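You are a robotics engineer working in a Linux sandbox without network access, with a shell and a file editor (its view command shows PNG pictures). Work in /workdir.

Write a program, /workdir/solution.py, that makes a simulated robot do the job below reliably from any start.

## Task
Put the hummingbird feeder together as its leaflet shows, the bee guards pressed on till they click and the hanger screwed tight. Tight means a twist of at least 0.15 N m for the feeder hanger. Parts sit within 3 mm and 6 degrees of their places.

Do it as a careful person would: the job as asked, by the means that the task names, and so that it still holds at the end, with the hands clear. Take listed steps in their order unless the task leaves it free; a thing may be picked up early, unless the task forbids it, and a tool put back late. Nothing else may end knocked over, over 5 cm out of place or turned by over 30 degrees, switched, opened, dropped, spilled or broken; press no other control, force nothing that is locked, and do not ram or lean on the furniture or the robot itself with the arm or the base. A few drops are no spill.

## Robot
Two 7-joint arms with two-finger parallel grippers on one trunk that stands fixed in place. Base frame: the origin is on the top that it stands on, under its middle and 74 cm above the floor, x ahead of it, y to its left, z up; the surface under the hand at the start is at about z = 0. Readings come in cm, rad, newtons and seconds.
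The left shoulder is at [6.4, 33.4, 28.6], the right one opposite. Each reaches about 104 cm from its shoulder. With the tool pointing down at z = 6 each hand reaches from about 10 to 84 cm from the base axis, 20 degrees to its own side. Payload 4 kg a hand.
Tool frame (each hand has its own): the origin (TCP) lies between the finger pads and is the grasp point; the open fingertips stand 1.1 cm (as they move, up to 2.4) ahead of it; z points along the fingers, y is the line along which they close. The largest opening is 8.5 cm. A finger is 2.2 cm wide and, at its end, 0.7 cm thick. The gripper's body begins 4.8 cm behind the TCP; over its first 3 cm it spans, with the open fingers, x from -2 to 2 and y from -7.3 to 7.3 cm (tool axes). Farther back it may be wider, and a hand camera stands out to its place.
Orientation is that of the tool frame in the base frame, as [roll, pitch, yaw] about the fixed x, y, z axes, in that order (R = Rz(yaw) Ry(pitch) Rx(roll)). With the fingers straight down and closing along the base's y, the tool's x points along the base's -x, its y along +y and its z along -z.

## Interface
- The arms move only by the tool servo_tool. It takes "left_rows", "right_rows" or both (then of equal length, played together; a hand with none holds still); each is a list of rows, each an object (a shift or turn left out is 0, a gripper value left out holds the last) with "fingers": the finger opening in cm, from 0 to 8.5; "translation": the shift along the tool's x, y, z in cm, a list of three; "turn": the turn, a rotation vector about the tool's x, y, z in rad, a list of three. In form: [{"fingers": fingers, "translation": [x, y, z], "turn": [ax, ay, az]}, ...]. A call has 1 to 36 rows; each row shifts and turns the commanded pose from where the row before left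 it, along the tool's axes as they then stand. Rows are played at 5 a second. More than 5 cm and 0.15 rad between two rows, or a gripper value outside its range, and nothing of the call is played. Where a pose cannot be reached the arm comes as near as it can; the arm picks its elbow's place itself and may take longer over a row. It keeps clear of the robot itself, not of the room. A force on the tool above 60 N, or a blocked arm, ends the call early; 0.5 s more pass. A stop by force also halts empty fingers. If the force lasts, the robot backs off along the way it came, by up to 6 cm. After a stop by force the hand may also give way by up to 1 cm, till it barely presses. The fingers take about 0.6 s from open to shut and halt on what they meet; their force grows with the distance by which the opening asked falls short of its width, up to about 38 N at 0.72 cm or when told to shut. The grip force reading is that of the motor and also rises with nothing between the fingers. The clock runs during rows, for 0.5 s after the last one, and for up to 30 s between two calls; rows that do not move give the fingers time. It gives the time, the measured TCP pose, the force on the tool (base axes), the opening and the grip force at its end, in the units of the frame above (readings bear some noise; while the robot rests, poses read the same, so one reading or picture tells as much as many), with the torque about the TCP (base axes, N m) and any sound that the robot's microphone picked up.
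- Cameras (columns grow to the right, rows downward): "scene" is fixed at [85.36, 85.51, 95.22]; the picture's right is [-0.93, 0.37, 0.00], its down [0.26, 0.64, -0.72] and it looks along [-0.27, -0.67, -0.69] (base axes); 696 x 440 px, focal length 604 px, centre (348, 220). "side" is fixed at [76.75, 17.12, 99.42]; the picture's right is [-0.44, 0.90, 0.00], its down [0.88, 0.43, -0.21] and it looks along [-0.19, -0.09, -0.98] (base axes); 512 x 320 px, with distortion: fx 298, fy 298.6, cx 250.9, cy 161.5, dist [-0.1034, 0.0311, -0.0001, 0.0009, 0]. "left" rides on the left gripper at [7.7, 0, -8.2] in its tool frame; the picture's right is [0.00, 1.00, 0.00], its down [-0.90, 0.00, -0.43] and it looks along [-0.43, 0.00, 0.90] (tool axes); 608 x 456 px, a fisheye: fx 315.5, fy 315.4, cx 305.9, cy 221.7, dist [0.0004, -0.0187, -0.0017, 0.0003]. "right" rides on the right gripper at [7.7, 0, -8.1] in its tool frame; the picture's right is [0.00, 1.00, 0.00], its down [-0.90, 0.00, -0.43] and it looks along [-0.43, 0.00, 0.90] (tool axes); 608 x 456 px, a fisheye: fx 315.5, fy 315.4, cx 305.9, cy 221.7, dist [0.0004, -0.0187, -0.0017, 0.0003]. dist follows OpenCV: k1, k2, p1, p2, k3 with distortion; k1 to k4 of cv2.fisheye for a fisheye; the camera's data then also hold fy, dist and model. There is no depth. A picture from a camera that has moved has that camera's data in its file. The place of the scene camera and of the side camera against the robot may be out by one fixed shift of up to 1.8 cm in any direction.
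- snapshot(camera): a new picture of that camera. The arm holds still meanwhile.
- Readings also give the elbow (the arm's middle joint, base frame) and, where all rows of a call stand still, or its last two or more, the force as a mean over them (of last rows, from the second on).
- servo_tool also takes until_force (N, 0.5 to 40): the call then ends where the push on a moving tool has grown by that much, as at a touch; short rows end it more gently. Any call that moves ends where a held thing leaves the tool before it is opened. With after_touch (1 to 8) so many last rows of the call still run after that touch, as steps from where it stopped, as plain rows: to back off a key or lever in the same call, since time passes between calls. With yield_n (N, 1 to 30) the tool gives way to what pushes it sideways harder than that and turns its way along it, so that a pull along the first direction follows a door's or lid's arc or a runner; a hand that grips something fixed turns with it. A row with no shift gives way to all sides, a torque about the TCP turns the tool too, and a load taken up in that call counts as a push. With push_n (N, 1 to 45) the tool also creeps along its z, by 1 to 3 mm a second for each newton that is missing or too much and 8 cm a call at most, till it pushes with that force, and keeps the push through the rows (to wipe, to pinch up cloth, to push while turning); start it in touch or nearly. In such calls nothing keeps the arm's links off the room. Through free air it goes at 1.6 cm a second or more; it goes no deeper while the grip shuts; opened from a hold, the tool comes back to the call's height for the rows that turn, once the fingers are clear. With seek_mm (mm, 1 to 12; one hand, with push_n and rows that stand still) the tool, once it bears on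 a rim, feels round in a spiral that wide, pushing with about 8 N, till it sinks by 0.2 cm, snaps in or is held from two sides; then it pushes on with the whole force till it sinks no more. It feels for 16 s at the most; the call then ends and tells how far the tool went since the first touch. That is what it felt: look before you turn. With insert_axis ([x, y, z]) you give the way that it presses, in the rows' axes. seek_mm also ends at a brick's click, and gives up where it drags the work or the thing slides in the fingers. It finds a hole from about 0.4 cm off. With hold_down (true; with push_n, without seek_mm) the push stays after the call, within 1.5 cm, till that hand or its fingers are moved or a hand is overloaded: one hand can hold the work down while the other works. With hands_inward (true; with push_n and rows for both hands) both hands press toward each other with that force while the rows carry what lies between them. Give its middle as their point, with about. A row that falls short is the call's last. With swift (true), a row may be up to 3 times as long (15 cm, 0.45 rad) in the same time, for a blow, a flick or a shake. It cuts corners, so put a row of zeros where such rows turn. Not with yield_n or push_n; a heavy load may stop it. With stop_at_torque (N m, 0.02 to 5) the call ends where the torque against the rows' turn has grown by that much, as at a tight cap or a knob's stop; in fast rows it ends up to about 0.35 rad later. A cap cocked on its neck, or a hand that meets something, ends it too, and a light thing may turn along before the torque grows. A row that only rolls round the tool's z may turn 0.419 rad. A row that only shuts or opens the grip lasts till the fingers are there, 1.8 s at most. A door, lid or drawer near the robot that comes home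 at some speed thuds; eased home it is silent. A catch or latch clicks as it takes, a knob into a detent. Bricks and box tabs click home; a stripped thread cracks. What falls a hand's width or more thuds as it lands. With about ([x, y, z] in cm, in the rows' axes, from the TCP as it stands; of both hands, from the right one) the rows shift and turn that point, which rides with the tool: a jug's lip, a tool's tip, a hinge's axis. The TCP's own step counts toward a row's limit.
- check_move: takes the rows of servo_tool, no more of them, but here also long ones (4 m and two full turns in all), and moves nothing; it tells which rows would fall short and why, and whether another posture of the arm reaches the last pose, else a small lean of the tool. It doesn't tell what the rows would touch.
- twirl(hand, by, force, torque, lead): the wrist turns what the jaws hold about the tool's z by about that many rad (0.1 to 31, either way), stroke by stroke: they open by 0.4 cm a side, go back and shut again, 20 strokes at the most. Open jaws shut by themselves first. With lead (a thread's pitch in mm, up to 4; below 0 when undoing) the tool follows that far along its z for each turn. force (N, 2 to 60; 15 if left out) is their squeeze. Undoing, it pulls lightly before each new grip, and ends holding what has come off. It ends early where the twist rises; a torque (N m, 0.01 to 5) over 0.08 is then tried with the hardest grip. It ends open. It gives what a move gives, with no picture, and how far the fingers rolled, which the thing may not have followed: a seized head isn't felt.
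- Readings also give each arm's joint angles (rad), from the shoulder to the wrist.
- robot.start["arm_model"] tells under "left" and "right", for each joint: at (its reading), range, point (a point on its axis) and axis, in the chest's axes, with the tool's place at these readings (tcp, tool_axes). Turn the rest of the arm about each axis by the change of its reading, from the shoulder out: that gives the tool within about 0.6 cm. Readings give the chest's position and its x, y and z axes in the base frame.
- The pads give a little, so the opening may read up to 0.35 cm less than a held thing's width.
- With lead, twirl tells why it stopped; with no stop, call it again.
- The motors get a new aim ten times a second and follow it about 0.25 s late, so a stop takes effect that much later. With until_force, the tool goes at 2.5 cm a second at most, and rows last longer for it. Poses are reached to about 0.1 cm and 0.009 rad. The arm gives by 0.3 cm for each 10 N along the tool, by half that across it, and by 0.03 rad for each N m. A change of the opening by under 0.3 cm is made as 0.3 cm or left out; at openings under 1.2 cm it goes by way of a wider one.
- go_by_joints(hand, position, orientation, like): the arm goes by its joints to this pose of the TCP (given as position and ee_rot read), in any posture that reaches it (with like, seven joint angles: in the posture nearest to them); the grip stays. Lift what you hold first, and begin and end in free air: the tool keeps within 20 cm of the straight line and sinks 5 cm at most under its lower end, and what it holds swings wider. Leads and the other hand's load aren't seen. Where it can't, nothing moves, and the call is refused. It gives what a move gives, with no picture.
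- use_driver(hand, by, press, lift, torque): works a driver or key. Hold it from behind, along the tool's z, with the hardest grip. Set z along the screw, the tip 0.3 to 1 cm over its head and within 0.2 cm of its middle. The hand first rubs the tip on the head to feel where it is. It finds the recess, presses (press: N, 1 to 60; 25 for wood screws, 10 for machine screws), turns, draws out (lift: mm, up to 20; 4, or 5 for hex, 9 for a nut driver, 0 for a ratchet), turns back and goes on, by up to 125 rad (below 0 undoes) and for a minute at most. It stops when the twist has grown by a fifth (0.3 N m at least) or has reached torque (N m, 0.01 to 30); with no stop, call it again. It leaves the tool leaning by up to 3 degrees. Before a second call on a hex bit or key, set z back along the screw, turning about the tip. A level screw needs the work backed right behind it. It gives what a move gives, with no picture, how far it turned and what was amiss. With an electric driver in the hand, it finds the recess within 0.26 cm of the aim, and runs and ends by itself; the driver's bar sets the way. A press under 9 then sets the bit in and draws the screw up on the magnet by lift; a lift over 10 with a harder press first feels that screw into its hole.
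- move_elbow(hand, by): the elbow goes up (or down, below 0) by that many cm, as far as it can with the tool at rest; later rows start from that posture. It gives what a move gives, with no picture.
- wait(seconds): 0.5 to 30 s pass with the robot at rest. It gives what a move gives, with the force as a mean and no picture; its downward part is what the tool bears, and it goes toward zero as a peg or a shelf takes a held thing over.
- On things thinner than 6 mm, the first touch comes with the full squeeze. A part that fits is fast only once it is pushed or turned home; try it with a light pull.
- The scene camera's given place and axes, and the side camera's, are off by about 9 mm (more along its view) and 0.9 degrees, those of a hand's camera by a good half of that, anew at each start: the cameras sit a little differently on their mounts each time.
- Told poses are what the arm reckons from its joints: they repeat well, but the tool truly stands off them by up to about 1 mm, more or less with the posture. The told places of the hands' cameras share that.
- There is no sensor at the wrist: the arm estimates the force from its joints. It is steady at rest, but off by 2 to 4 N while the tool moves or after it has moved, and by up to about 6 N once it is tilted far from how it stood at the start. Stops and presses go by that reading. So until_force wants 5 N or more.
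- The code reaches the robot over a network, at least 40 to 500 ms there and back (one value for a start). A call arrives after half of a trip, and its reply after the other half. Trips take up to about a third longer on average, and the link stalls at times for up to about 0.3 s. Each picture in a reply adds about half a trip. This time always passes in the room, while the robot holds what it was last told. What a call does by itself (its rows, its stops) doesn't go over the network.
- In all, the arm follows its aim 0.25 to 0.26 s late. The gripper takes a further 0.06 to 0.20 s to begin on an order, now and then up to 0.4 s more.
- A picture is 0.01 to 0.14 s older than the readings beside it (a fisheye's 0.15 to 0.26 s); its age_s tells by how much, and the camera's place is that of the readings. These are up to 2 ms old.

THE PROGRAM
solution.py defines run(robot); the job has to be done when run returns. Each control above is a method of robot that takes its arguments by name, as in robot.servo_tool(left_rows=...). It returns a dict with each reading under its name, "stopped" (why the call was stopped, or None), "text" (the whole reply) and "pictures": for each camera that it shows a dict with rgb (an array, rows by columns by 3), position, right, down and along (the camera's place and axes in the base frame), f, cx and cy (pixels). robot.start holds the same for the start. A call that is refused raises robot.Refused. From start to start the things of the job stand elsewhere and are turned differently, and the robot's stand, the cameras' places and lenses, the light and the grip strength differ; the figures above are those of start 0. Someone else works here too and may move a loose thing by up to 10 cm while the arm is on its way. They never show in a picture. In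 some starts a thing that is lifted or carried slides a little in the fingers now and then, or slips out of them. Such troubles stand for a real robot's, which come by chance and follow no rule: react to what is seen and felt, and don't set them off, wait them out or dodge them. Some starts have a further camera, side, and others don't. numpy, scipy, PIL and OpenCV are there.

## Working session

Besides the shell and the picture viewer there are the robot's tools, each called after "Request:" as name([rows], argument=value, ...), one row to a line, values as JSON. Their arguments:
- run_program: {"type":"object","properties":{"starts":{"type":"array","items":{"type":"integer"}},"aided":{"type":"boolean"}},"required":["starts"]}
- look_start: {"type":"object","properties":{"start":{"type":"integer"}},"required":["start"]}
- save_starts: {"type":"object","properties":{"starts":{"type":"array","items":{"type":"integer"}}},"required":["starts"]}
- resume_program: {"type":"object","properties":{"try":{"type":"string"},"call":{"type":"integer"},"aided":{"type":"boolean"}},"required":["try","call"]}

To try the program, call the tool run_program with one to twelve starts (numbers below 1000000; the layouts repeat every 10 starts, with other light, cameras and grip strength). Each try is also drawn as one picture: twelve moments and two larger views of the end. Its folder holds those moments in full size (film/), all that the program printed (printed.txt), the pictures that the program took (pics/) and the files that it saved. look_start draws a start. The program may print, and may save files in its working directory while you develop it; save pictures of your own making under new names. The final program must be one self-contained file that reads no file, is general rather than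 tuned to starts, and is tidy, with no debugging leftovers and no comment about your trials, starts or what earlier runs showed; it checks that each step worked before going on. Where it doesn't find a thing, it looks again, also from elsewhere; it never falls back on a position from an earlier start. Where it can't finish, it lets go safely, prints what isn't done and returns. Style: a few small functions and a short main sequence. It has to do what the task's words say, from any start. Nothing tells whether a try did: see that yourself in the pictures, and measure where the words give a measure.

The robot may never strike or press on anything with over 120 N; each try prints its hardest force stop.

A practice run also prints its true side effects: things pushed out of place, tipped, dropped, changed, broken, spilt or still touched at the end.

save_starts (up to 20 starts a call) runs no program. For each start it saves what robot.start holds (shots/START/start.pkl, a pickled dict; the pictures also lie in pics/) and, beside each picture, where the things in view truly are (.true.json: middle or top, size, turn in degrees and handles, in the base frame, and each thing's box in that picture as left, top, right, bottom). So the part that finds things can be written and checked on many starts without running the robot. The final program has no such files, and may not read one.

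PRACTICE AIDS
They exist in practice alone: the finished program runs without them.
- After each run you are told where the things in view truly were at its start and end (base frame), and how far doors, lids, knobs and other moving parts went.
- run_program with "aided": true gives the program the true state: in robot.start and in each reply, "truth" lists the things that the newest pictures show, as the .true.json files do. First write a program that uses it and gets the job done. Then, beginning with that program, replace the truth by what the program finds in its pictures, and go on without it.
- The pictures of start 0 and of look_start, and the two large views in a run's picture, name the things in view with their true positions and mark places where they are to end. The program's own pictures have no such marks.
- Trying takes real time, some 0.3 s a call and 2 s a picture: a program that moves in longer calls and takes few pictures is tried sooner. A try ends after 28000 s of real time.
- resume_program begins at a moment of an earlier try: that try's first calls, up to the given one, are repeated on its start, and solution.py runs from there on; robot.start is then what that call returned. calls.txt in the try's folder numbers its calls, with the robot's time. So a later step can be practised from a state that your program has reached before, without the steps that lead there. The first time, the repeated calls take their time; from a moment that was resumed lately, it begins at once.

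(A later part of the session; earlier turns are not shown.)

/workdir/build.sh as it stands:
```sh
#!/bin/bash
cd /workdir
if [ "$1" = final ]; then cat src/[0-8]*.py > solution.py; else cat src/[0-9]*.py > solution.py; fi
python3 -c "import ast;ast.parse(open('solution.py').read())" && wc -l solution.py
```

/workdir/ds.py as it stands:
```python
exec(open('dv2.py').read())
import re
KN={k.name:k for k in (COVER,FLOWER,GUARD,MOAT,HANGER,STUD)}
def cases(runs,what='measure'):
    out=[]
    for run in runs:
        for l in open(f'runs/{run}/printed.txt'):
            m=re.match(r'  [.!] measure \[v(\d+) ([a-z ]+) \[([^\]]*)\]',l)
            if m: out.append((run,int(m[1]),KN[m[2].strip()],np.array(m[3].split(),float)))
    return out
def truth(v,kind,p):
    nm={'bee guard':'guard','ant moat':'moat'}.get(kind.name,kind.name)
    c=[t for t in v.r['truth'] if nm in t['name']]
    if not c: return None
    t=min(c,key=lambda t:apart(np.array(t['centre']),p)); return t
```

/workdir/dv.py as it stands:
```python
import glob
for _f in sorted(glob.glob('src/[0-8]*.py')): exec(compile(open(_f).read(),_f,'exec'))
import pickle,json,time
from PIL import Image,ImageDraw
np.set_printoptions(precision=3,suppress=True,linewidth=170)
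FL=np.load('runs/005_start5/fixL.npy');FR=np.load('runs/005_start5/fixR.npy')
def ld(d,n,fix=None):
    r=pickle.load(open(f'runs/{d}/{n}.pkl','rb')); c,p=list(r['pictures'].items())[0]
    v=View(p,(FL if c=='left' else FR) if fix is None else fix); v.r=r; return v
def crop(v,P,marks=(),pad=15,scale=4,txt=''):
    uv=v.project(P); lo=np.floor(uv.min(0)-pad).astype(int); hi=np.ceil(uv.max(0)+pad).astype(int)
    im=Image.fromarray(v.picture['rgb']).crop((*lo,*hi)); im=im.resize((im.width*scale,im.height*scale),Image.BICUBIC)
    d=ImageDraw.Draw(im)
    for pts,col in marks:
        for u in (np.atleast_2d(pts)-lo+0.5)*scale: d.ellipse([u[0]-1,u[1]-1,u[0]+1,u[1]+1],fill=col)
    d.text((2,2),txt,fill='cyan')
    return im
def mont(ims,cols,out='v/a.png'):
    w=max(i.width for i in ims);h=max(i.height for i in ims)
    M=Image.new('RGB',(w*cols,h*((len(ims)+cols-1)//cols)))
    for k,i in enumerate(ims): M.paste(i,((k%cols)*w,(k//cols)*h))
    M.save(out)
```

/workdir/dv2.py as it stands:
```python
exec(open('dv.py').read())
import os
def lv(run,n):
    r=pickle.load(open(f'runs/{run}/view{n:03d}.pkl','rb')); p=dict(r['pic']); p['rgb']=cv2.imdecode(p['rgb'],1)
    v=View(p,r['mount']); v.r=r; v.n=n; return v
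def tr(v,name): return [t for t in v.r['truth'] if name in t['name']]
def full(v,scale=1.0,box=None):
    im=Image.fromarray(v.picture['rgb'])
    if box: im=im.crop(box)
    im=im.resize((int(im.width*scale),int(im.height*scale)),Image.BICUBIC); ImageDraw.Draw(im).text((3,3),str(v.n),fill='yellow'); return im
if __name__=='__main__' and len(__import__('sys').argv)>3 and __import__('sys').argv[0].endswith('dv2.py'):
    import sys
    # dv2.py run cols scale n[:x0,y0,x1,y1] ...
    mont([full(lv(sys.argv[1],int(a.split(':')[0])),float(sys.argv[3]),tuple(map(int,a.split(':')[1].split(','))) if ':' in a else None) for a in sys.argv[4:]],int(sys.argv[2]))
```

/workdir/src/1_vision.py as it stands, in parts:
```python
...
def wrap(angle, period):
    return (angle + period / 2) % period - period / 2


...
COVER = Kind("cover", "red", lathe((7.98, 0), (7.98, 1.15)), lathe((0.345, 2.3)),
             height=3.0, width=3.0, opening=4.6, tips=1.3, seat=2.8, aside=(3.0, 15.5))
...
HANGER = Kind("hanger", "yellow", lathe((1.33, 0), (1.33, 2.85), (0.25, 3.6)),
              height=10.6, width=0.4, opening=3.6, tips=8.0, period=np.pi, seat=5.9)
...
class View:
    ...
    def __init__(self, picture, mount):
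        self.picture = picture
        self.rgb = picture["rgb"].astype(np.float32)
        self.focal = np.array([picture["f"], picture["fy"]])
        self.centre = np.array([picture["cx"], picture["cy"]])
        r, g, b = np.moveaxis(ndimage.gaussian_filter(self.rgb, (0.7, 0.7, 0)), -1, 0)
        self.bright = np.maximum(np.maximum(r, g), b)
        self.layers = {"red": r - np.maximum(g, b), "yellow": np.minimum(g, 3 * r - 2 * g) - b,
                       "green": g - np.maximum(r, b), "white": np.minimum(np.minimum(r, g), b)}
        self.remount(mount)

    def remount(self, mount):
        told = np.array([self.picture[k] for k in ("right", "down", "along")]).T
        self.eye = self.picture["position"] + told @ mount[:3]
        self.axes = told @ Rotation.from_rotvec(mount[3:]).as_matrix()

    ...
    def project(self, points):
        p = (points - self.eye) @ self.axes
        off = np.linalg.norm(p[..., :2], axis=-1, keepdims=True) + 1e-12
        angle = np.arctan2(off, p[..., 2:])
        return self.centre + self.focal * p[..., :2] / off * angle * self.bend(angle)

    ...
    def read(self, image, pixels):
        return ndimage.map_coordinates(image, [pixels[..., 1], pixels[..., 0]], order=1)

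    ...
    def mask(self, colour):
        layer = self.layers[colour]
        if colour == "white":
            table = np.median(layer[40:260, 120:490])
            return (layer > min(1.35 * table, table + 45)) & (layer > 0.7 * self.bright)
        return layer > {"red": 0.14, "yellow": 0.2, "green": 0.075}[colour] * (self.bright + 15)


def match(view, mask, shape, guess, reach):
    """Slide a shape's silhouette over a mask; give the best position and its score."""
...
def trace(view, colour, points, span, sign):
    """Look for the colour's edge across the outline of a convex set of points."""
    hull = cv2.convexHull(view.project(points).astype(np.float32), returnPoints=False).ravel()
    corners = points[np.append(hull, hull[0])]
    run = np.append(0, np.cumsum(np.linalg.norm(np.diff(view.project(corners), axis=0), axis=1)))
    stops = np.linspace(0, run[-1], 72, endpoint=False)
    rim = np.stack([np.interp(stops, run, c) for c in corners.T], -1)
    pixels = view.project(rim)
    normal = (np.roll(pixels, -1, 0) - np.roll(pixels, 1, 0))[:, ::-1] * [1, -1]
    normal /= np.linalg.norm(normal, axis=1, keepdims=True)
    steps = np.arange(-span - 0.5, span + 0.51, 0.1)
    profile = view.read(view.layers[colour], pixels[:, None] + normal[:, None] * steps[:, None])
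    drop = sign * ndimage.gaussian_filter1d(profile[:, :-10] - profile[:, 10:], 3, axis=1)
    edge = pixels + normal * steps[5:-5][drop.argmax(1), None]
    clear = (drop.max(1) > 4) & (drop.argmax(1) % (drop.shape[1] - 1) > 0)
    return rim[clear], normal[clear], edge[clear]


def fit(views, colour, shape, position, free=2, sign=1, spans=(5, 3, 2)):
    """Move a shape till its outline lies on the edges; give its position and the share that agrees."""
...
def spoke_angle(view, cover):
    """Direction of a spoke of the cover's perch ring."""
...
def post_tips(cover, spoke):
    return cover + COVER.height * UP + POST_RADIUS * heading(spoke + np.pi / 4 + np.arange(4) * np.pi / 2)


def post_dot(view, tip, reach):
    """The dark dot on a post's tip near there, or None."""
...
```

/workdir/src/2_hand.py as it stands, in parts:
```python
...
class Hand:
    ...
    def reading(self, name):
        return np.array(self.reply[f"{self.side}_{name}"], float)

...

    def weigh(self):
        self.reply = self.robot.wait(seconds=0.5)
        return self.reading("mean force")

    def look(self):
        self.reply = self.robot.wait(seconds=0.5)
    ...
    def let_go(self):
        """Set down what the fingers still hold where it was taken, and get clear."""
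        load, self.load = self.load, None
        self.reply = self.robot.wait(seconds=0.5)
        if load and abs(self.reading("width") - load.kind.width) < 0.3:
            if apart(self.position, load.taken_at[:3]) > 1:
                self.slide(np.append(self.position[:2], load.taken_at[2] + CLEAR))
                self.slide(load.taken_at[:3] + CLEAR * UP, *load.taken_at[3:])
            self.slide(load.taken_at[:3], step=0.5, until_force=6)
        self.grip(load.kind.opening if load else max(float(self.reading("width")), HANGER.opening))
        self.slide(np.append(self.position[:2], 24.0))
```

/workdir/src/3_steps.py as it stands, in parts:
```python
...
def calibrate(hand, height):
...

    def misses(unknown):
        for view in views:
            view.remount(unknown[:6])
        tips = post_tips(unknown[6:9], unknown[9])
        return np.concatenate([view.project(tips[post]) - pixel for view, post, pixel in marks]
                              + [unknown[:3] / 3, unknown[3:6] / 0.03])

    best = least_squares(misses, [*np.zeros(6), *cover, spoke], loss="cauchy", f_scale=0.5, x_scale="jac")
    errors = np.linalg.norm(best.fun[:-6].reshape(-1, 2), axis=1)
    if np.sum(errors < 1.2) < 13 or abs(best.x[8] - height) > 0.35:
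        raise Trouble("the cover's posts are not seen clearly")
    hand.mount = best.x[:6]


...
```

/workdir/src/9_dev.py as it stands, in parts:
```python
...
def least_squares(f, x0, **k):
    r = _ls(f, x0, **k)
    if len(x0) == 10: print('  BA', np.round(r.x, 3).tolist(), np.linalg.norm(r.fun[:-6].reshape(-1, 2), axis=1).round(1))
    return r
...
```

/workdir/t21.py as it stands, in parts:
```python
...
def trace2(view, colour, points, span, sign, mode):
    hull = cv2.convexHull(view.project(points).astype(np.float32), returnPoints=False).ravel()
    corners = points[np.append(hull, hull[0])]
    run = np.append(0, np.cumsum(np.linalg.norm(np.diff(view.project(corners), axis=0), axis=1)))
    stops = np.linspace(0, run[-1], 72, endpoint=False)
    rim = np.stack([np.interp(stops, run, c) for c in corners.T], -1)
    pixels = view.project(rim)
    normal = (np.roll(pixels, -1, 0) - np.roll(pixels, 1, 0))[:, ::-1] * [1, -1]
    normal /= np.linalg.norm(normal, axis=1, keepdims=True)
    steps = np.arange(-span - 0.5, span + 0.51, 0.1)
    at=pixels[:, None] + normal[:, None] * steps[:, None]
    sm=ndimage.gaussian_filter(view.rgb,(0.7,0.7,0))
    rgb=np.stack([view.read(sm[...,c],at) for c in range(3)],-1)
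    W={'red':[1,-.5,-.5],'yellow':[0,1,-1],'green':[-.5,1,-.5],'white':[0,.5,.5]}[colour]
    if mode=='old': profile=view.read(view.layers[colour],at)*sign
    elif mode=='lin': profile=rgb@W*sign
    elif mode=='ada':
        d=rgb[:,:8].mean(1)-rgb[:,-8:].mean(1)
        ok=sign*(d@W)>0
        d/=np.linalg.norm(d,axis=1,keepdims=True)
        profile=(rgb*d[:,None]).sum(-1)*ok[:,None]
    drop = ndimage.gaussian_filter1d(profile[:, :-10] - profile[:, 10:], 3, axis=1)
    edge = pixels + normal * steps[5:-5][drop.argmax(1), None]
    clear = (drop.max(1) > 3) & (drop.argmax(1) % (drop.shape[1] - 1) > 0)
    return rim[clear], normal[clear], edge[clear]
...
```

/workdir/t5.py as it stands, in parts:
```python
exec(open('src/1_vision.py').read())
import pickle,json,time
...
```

```bash
cd /workdir && python3 t21.py all | grep -v guard | cut -d'|' -f1,2,3,5 | head -70; python3 - <<'E'
exec(open('/workdir/ds.py').read())
for n in (60,61,62,63,107,108,109):
    v=lv('015_start14',n); print(n,v.r['tcp'],v.r['width'],[(t['centre'],t['foot_top_z'],t['tilt']) for t in tr(v,'guard')])
E
```

```text
124
013t5  12 cover  - |  2.43  0.21 1.00  0.0 |  2.43  0.21 1.00  0.0 |  2.44  0.20 1.00  0.0 
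013t5  13 cover  - |  0.01 -0.10 1.00  0.0 |  0.01 -0.10 1.00  0.0 |  0.01 -0.10 1.00  0.0 
013t5  14 cover  H | -0.03 -0.04 1.00  0.0 | -0.03 -0.04 1.00  0.0 | -0.03 -0.05 1.00  0.0 
013t5  15 cover  H | -0.06 -0.03 0.97  0.0 | -0.06 -0.03 0.97  0.0 | -0.06 -0.04 1.00  0.0 
013t5  29 flower - |  2.03  0.01 1.00  0.0 |  2.03  0.01 1.00  0.0 |  2.03  0.01 1.00  0.0 
013t5  30 flower - | -0.07 -0.08 1.00  0.0 | -0.07 -0.08 1.00  0.0 | -0.07 -0.08 1.00  0.0 
013t5  31 flower H | -0.11  0.04 1.00  0.0 | -0.11  0.04 1.00  0.0 | -0.11  0.04 1.00  0.0 
013t5  32 flower H | -0.09  0.05 1.00  0.0 | -0.09  0.05 1.00  0.0 | -0.09  0.05 1.00  0.0 
013t5  37 flower - |  1.89 -0.11 1.00  0.0 |  1.89 -0.11 1.00  0.0 |  1.89 -0.11 1.00  0.0 
013t5  38 flower - |  0.02 -0.10 1.00  0.0 |  0.02 -0.10 1.00  0.0 |  0.02 -0.10 1.00  0.0 
013t5  39 flower H |  0.07  0.02 1.00  0.0 |  0.07  0.02 1.00  0.0 |  0.07  0.02 1.00  0.0 
013t5  40 flower H |  0.04  0.02 1.00  0.0 |  0.04  0.02 1.00  0.0 |  0.04  0.02 1.00  0.0 
013t5  45 flower - |  1.89  0.02 1.00  0.0 |  1.89  0.02 1.00  0.0 |  1.89  0.02 1.00  0.0 
013t5  46 flower - |  0.01  0.01 1.00  0.0 |  0.01  0.01 1.00  0.0 |  0.01  0.01 1.00  0.0 
013t5  47 flower H | -0.03  0.03 1.00  0.0 | -0.03  0.03 1.00  0.0 | -0.03  0.03 1.00  0.0 
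013t5  48 flower H |  0.02  0.02 0.94  0.0 |  0.02  0.03 0.96  0.0 |  0.03  0.03 1.00  0.0 
013t5  53 flower - |  2.06 -0.11 1.00  0.0 |  2.06 -0.11 1.00  0.0 |  2.06 -0.11 1.00  0.0 
013t5  54 flower - |  0.03  0.02 0.00  0.0 |  0.03  0.02 0.00  0.0 | -0.23  0.44 0.33  0.0 
013t5  59 flower - |  1.90  0.24 1.00  0.0 |  1.90  0.24 1.00  0.0 |  1.90  0.24 1.00  0.0 
013t5  60 flower - | -0.13  0.08 1.00  0.0 | -0.13  0.08 1.00  0.0 | -0.13  0.08 1.00  0.0 
013t5  61 flower H | -0.03  0.04 1.00  0.0 | -0.03  0.04 1.00  0.0 | -0.03  0.04 1.00  0.0 
013t5  62 flower H | -0.01  0.04 0.88  0.0 | -0.01  0.04 0.93  0.0 | -0.00  0.04 0.96  0.0 
013t5  67 flower - |  1.87  0.06 1.00  0.0 |  1.87  0.06 1.00  0.0 |  1.87  0.06 1.00  0.0 
013t5  68 flower - | -0.06 -0.04 1.00  0.0 | -0.06 -0.04 1.00  0.0 | -0.06 -0.04 1.00  0.0 
013t5  69 flower H | -0.02  0.01 1.00  0.0 | -0.02  0.01 1.00  0.0 | -0.02  0.01 1.00  0.0 
013t5  70 flower H |  0.04  0.02 1.00  0.0 |  0.04  0.02 1.00  0.0 |  0.04  0.02 1.00  0.0 
013t5 113 t moat - |  1.84  0.02 0.75  0.0 |  1.84  0.02 0.81  0.0 |  1.86  0.03 0.96  0.0 
013t5 114 t moat - | -0.03 -0.09 0.96  0.0 | -0.03 -0.09 0.99  0.0 | -0.02 -0.10 0.99  0.0 
013t5 115 t moat H |  0.02  0.05 0.75  0.0 |  0.02  0.05 0.78  0.0 |  0.03  0.04 0.90  0.0 
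013t5 116 t moat H |  0.02  0.04 0.81  0.0 |  0.02  0.04 0.78  0.0 |  0.02  0.04 0.92  0.0 
013t5 122 hanger - |  1.48  0.32 0.61  0.0 |  1.48  0.32 0.58  0.0 |  1.42  0.29 0.56  0.0 
013t5 123 hanger - |  0.40  0.15 0.72  0.0 |  0.34  0.15 0.82  0.0 |  0.35  0.14 0.88  0.0 
013t5 124 hanger H |  0.03  0.05 0.19  0.0 |  0.03  0.02 0.19  0.0 | -0.36 -0.02 0.33  0.0 
013t5 133 hanger - |  1.32  0.12 0.58  0.0 |  1.32  0.11 0.57  0.0 |  1.31  0.09 0.57  0.0 
013t5 134 hanger - | -0.43  0.12 0.35  0.0 | -0.43  0.12 0.35  0.0 | -0.44  0.11 0.36  0.0 
013t5 139 hanger - |  1.28  0.13 0.50  0.0 |  1.28  0.14 0.47  0.0 |  1.26  0.11 0.47  0.0 
013t5 140 hanger - | -0.38  0.13 0.35  0.0 | -0.38  0.13 0.33  0.0 | -0.39  0.10 0.46  0.0 
013t5 145 hanger - |  1.46  0.08 0.51  0.0 |  1.46  0.09 0.51  0.0 |  1.44  0.06 0.57  0.0 
013t5 146 hanger - | -0.34  0.13 0.35  0.0 | -0.34  0.12 0.35  0.0 | -0.34  0.11 0.42  0.0 
013t5 151 hanger - |  1.34  0.27 0.54  0.0 |  1.33  0.26 0.56  0.0 |  1.33  0.25 0.54  0.0 
013t5 152 hanger - | -0.37  0.21 0.36  0.0 | -0.38  0.21 0.36  0.0 | -0.38  0.22 0.38  0.0 
013t5 157 hanger - |  1.45  0.12 0.49  0.0 |  1.45  0.10 0.50  0.0 |  1.98  0.09 0.78  0.0 
013t5 158 hanger - |  0.57  0.15 0.78  0.0 |  0.52  0.17 0.85  0.0 |  0.52  0.17 0.90  0.0 
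013t5 159 hanger H |  0.03  0.06 0.62  0.0 | -0.01  0.07 0.79  0.0 | -0.01  0.07 0.81  0.0 
013t5 160 hanger H |  0.02  0.06 0.96  0.0 |  0.02  0.06 0.96  0.0 |  0.01  0.07 0.88  0.0 
013t5 162 hanger - |  2.79  0.03 0.44  0.0 |  2.99  0.02 0.75  0.0 |  2.97  0.02 0.75  0.0 
01514  12 cover  - |  1.94  0.06 1.00  0.0 |  1.94  0.06 1.00  0.0 |  1.94  0.06 1.00  0.0 
01514  13 cover  - | -0.05 -0.03 1.00  0.0 | -0.05 -0.03 1.00  0.0 | -0.04 -0.03 1.00  0.0 
01514  14 cover  H | -0.14 -0.03 0.94  0.0 | -0.14 -0.03 0.97  0.0 | -0.14 -0.02 1.00  0.0 
01514  15 cover  H | -0.11 -0.04 0.96  0.0 | -0.12 -0.04 0.99  0.0 | -0.12 -0.04 1.00  0.0 
01514  30 flower - |  1.80  0.25 1.00  0.0 |  1.81  0.25 1.00  0.0 |  1.81  0.25 1.00  0.0 
01514  31 flower - |  0.03 -0.02 1.00  0.0 |  0.03 -0.02 1.00  0.0 |  0.03 -0.02 1.00  0.0 
01514  32 flower H | -0.08  0.04 1.00  0.0 | -0.08  0.04 1.00  0.0 | -0.08  0.04 1.00  0.0 
01514  33 flower H | -0.07  0.02 1.00  0.0 | -0.07  0.02 1.00  0.0 | -0.07  0.02 1.00  0.0 
01514  35 flower - |  2.02 -0.02 1.00  0.0 |  2.02 -0.02 1.00  0.0 |  2.02 -0.02 1.00  0.0 
01514  36 flower - | -0.09  0.04 1.00  0.0 | -0.09  0.04 1.00  0.0 | -0.09  0.04 1.00  0.0 
01514  37 flower H | -0.09 -0.04 1.00  0.0 | -0.10 -0.04 1.00  0.0 | -0.10 -0.04 1.00  0.0 
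01514  38 flower H | -0.03 -0.05 1.00  0.0 | -0.04 -0.05 0.99  0.0 | -0.04 -0.05 1.00  0.0 
01514  40 flower - |  1.79 -0.08 1.00  0.0 |  1.79 -0.08 1.00  0.0 |  1.79 -0.08 1.00  0.0 
01514  41 flower - | -0.19  0.09 1.00  0.0 | -0.19  0.08 1.00  0.0 | -0.19  0.08 1.00  0.0 
01514  42 flower H | -0.05 -0.04 1.00  0.0 | -0.05 -0.04 1.00  0.0 | -0.05 -0.04 1.00  0.0 
01514  43 flower H | -0.03 -0.01 1.00  0.0 | -0.03 -0.01 0.97  0.0 | -0.03 -0.01 1.00  0.0 
01514  45 flower - |  1.84 -0.01 1.00  0.0 |  1.84 -0.01 1.00  0.0 |  1.84 -0.01 1.00  0.0 
01514  46 flower - | -0.12  0.08 1.00  0.0 | -0.12  0.08 1.00  0.0 | -0.12  0.08 1.00  0.0 
01514  47 flower H | -0.06 -0.06 1.00  0.0 | -0.06 -0.06 1.00  0.0 | -0.06 -0.06 1.00  0.0 
01514  48 flower H | -0.04 -0.01 1.00  0.0 | -0.04 -0.01 1.00  0.0 | -0.04 -0.01 1.00  0.0 
01511  12 cover  - |  1.86  0.09 1.00  0.0 |  1.86  0.09 1.00  0.0 |  1.86  0.10 1.00  0.0 
01511  13 cover  - | -0.03  0.00 1.00  0.0 | -0.03  0.01 1.00  0.0 | -0.04  0.01 1.00  0.0 
01511  14 cover  H | -0.06  0.04 0.99  0.0 | -0.06  0.04 1.00  0.0 | -0.05  0.04 1.00  0.0 
60 [39.65 12.63  6.36] 2.63 [([50.5, -2.4, 5.6], [4.9, 6.4], 0), ([39.7, 12.6, 0.8], [0.0, 1.5], 0), ([31.8, 9.8, 0.8], [0.0, 1.5], 0), ([36.0, 9.9, 0.8], [0.0, 1.5], 0)]
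61 [39.76 12.7   2.88] 1.4 [([50.5, -2.4, 5.6], [4.9, 6.4], 0), ([39.7, 12.7, 0.8], [0.0, 1.5], 0), ([31.8, 9.8, 0.8], [0.0, 1.5], 0), ([36.0, 9.9, 0.8], [0.0, 1.5], 0)]
62 [41.46  0.17 10.88] 1.4 [([50.5, -2.4, 5.6], [4.9, 6.4], 0), ([41.5, 0.2, 8.9], [8.2, 9.7], 0), ([31.8, 9.8, 0.8], [0.0, 1.5], 0), ([36.0, 9.9, 0.8], [0.0, 1.5], 0)]
63 [39.66 12.73 23.99] 2.56 [([50.5, -2.4, 5.6], [4.9, 6.4], 0), ([39.6, 12.7, 0.8], [0.0, 1.5], 0), ([31.8, 9.8, 0.8], [0.0, 1.5], 0), ([36.0, 9.9, 0.8], [0.0, 1.5], 0)]
107 [31.77 10.13  6.38] 2.56 [([50.6, -2.4, 5.6], [4.9, 6.4], 0), ([43.6, 0.0, 5.6], [4.9, 6.4], 0), ([31.8, 10.0, 0.8], [0.0, 1.5], 0), ([35.9, 10.0, 0.8], [0.0, 1.5], 0)]
108 [31.9  10.03  2.83] 1.4 [([50.6, -2.4, 5.6], [4.9, 6.4], 0), ([43.6, 0.0, 5.6], [4.9, 6.4], 0), ([31.8, 10.1, 0.8], [0.0, 1.5], 0), ([35.9, 10.0, 0.8], [0.0, 1.5], 0)]
109 [31.78 10.11 24.02] 2.56 [([50.6, -2.4, 5.6], [4.9, 6.4], 0), ([43.6, 0.0, 5.6], [4.9, 6.4], 0), ([31.7, 10.1, 0.8], [0.0, 1.5], 0), ([35.9, 10.0, 0.8], [0.0, 1.5], 0)]
```

```bash
cd /workdir && python3 - <<'E'
import re
def sub(f,a,b):
    s=open(f).read(); assert s.count(a)==1,(f,a,s.count(a)); open(f,'w').write(s.replace(a,b))
f='src/1_vision.py'
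sub(f,'''        self.rgb = picture["rgb"].astype(np.float32)
''','')
sub(f,'''        r, g, b = np.moveaxis(ndimage.gaussian_filter(self.rgb, (0.7, 0.7, 0)), -1, 0)
        self.bright = np.maximum(np.maximum(r, g), b)
        self.layers = {"red": r - np.maximum(g, b), "yellow": np.minimum(g, 3 * r - 2 * g) - b,
                       "green": g - np.maximum(r, b), "white": np.minimum(np.minimum(r, g), b)}
''','''        r, g, b = np.moveaxis(ndimage.gaussian_filter(picture["rgb"].astype(np.float32), (0.7, 0.7, 0)), -1, 0)
        self.bright = np.maximum(np.maximum(r, g), b)
        # layers tell the colours apart; tints are linear, so that a blurred edge stays in its place
        self.layers = {"red": r - np.maximum(g, b), "yellow": np.minimum(g, 3 * r - 2 * g) - b,
                       "green": g - np.maximum(r, b), "white": np.minimum(np.minimum(r, g), b)}
        self.tints = {"red": r - (g + b) / 2, "yellow": g - b, "green": g - (r + b) / 2, "white": (g + b) / 2}
''')
sub(f,'profile = view.read(view.layers[colour], pixels','profile = view.read(view.tints[colour], pixels')
sub(f,'clear = (drop.max(1) > 4)','clear = (drop.max(1) > 3)')
f='src/3_steps.py'
sub(f,'''    best = least_squares(misses, [*np.zeros(6), *cover, spoke], loss="cauchy", f_scale=0.5, x_scale="jac")
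''','''    rough = least_squares(misses, [*np.zeros(6), *cover, spoke])
    best = least_squares(misses, rough.x, loss="cauchy", f_scale=0.5)
''')
f='src/2_hand.py'
sub(f,'max(float(self.reading("width")), HANGER.opening))','float(np.clip(self.reading("width"), HANGER.opening, 8.5)))')
sub(f,'''    def weigh(self):
        self.reply = self.robot.wait(seconds=0.5)
        return self.reading("mean force")

''','')
E
./build.sh; cat > t22.py <<'E'
exec(open('dv2.py').read())
run='015_start11'
views=[lv(run,n) for n in range(21,26)]
cover=np.array([41.7,-8.07,2.8]); marks=[];spoke=None
for view in views:
    rough, _ = match(view, view.mask("red"), COVER.shape, cover, 30)
    seen, share = fit([view], "red", COVER.shape, rough, free=3, spans=(12, 8, 4, 2))
    angle = spoke_angle(view, seen)
    spoke = angle if spoke is None else spoke + wrap(angle - spoke, np.pi / 2)
    dots = [post_dot(view, tip, 0.4) for tip in post_tips(seen, spoke)]
    marks += [(view, post, view.project(dot)) for post, dot in enumerate(dots) if dot is not None]
    print(seen,share,spoke,len(marks))
def misses(unknown):
    for view in views: view.remount(unknown[:6])
    tips = post_tips(unknown[6:9], unknown[9])
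    return np.concatenate([view.project(tips[post]) - pixel for view, post, pixel in marks]+ [unknown[:3] / 3, unknown[3:6] / 0.03])
rough = least_squares(misses, [*np.zeros(6), *cover, spoke])
best = least_squares(misses, rough.x, loss="cauchy", f_scale=0.5)
print(rough.x,best.x,np.linalg.norm(best.fun[:-6].reshape(-1,2),axis=1).round(1))
E
python3 t22.py
```

```text
845 solution.py
[42.011 -7.413  3.792] 0.9722222222222222 0.02181661564992912 4
[42.207 -7.317  3.807] 0.9861111111111112 0.02181661564992912 8
[41.729 -7.474  3.832] 0.9027777777777778 0.02181661564992912 12
[41.967 -7.257  3.855] 0.9861111111111112 0.02181661564992912 16
[42.02  -7.285  3.753] 0.9305555555555556 0.02181661564992912 20
[-0.023 -0.284  0.896  0.006 -0.006  0.002 42.084 -7.269  2.935  0.019] [-0.019 -0.286  0.897  0.006 -0.006  0.002 42.084 -7.269  2.933  0.019] [0.2 0.5 0.1 0.2 0.2 0.2 0.1 0.1 0.1 0.3 0.3 0.2 0.3 0.2 0.3 0.2 0.2 0.1 0.2 0.2]
```

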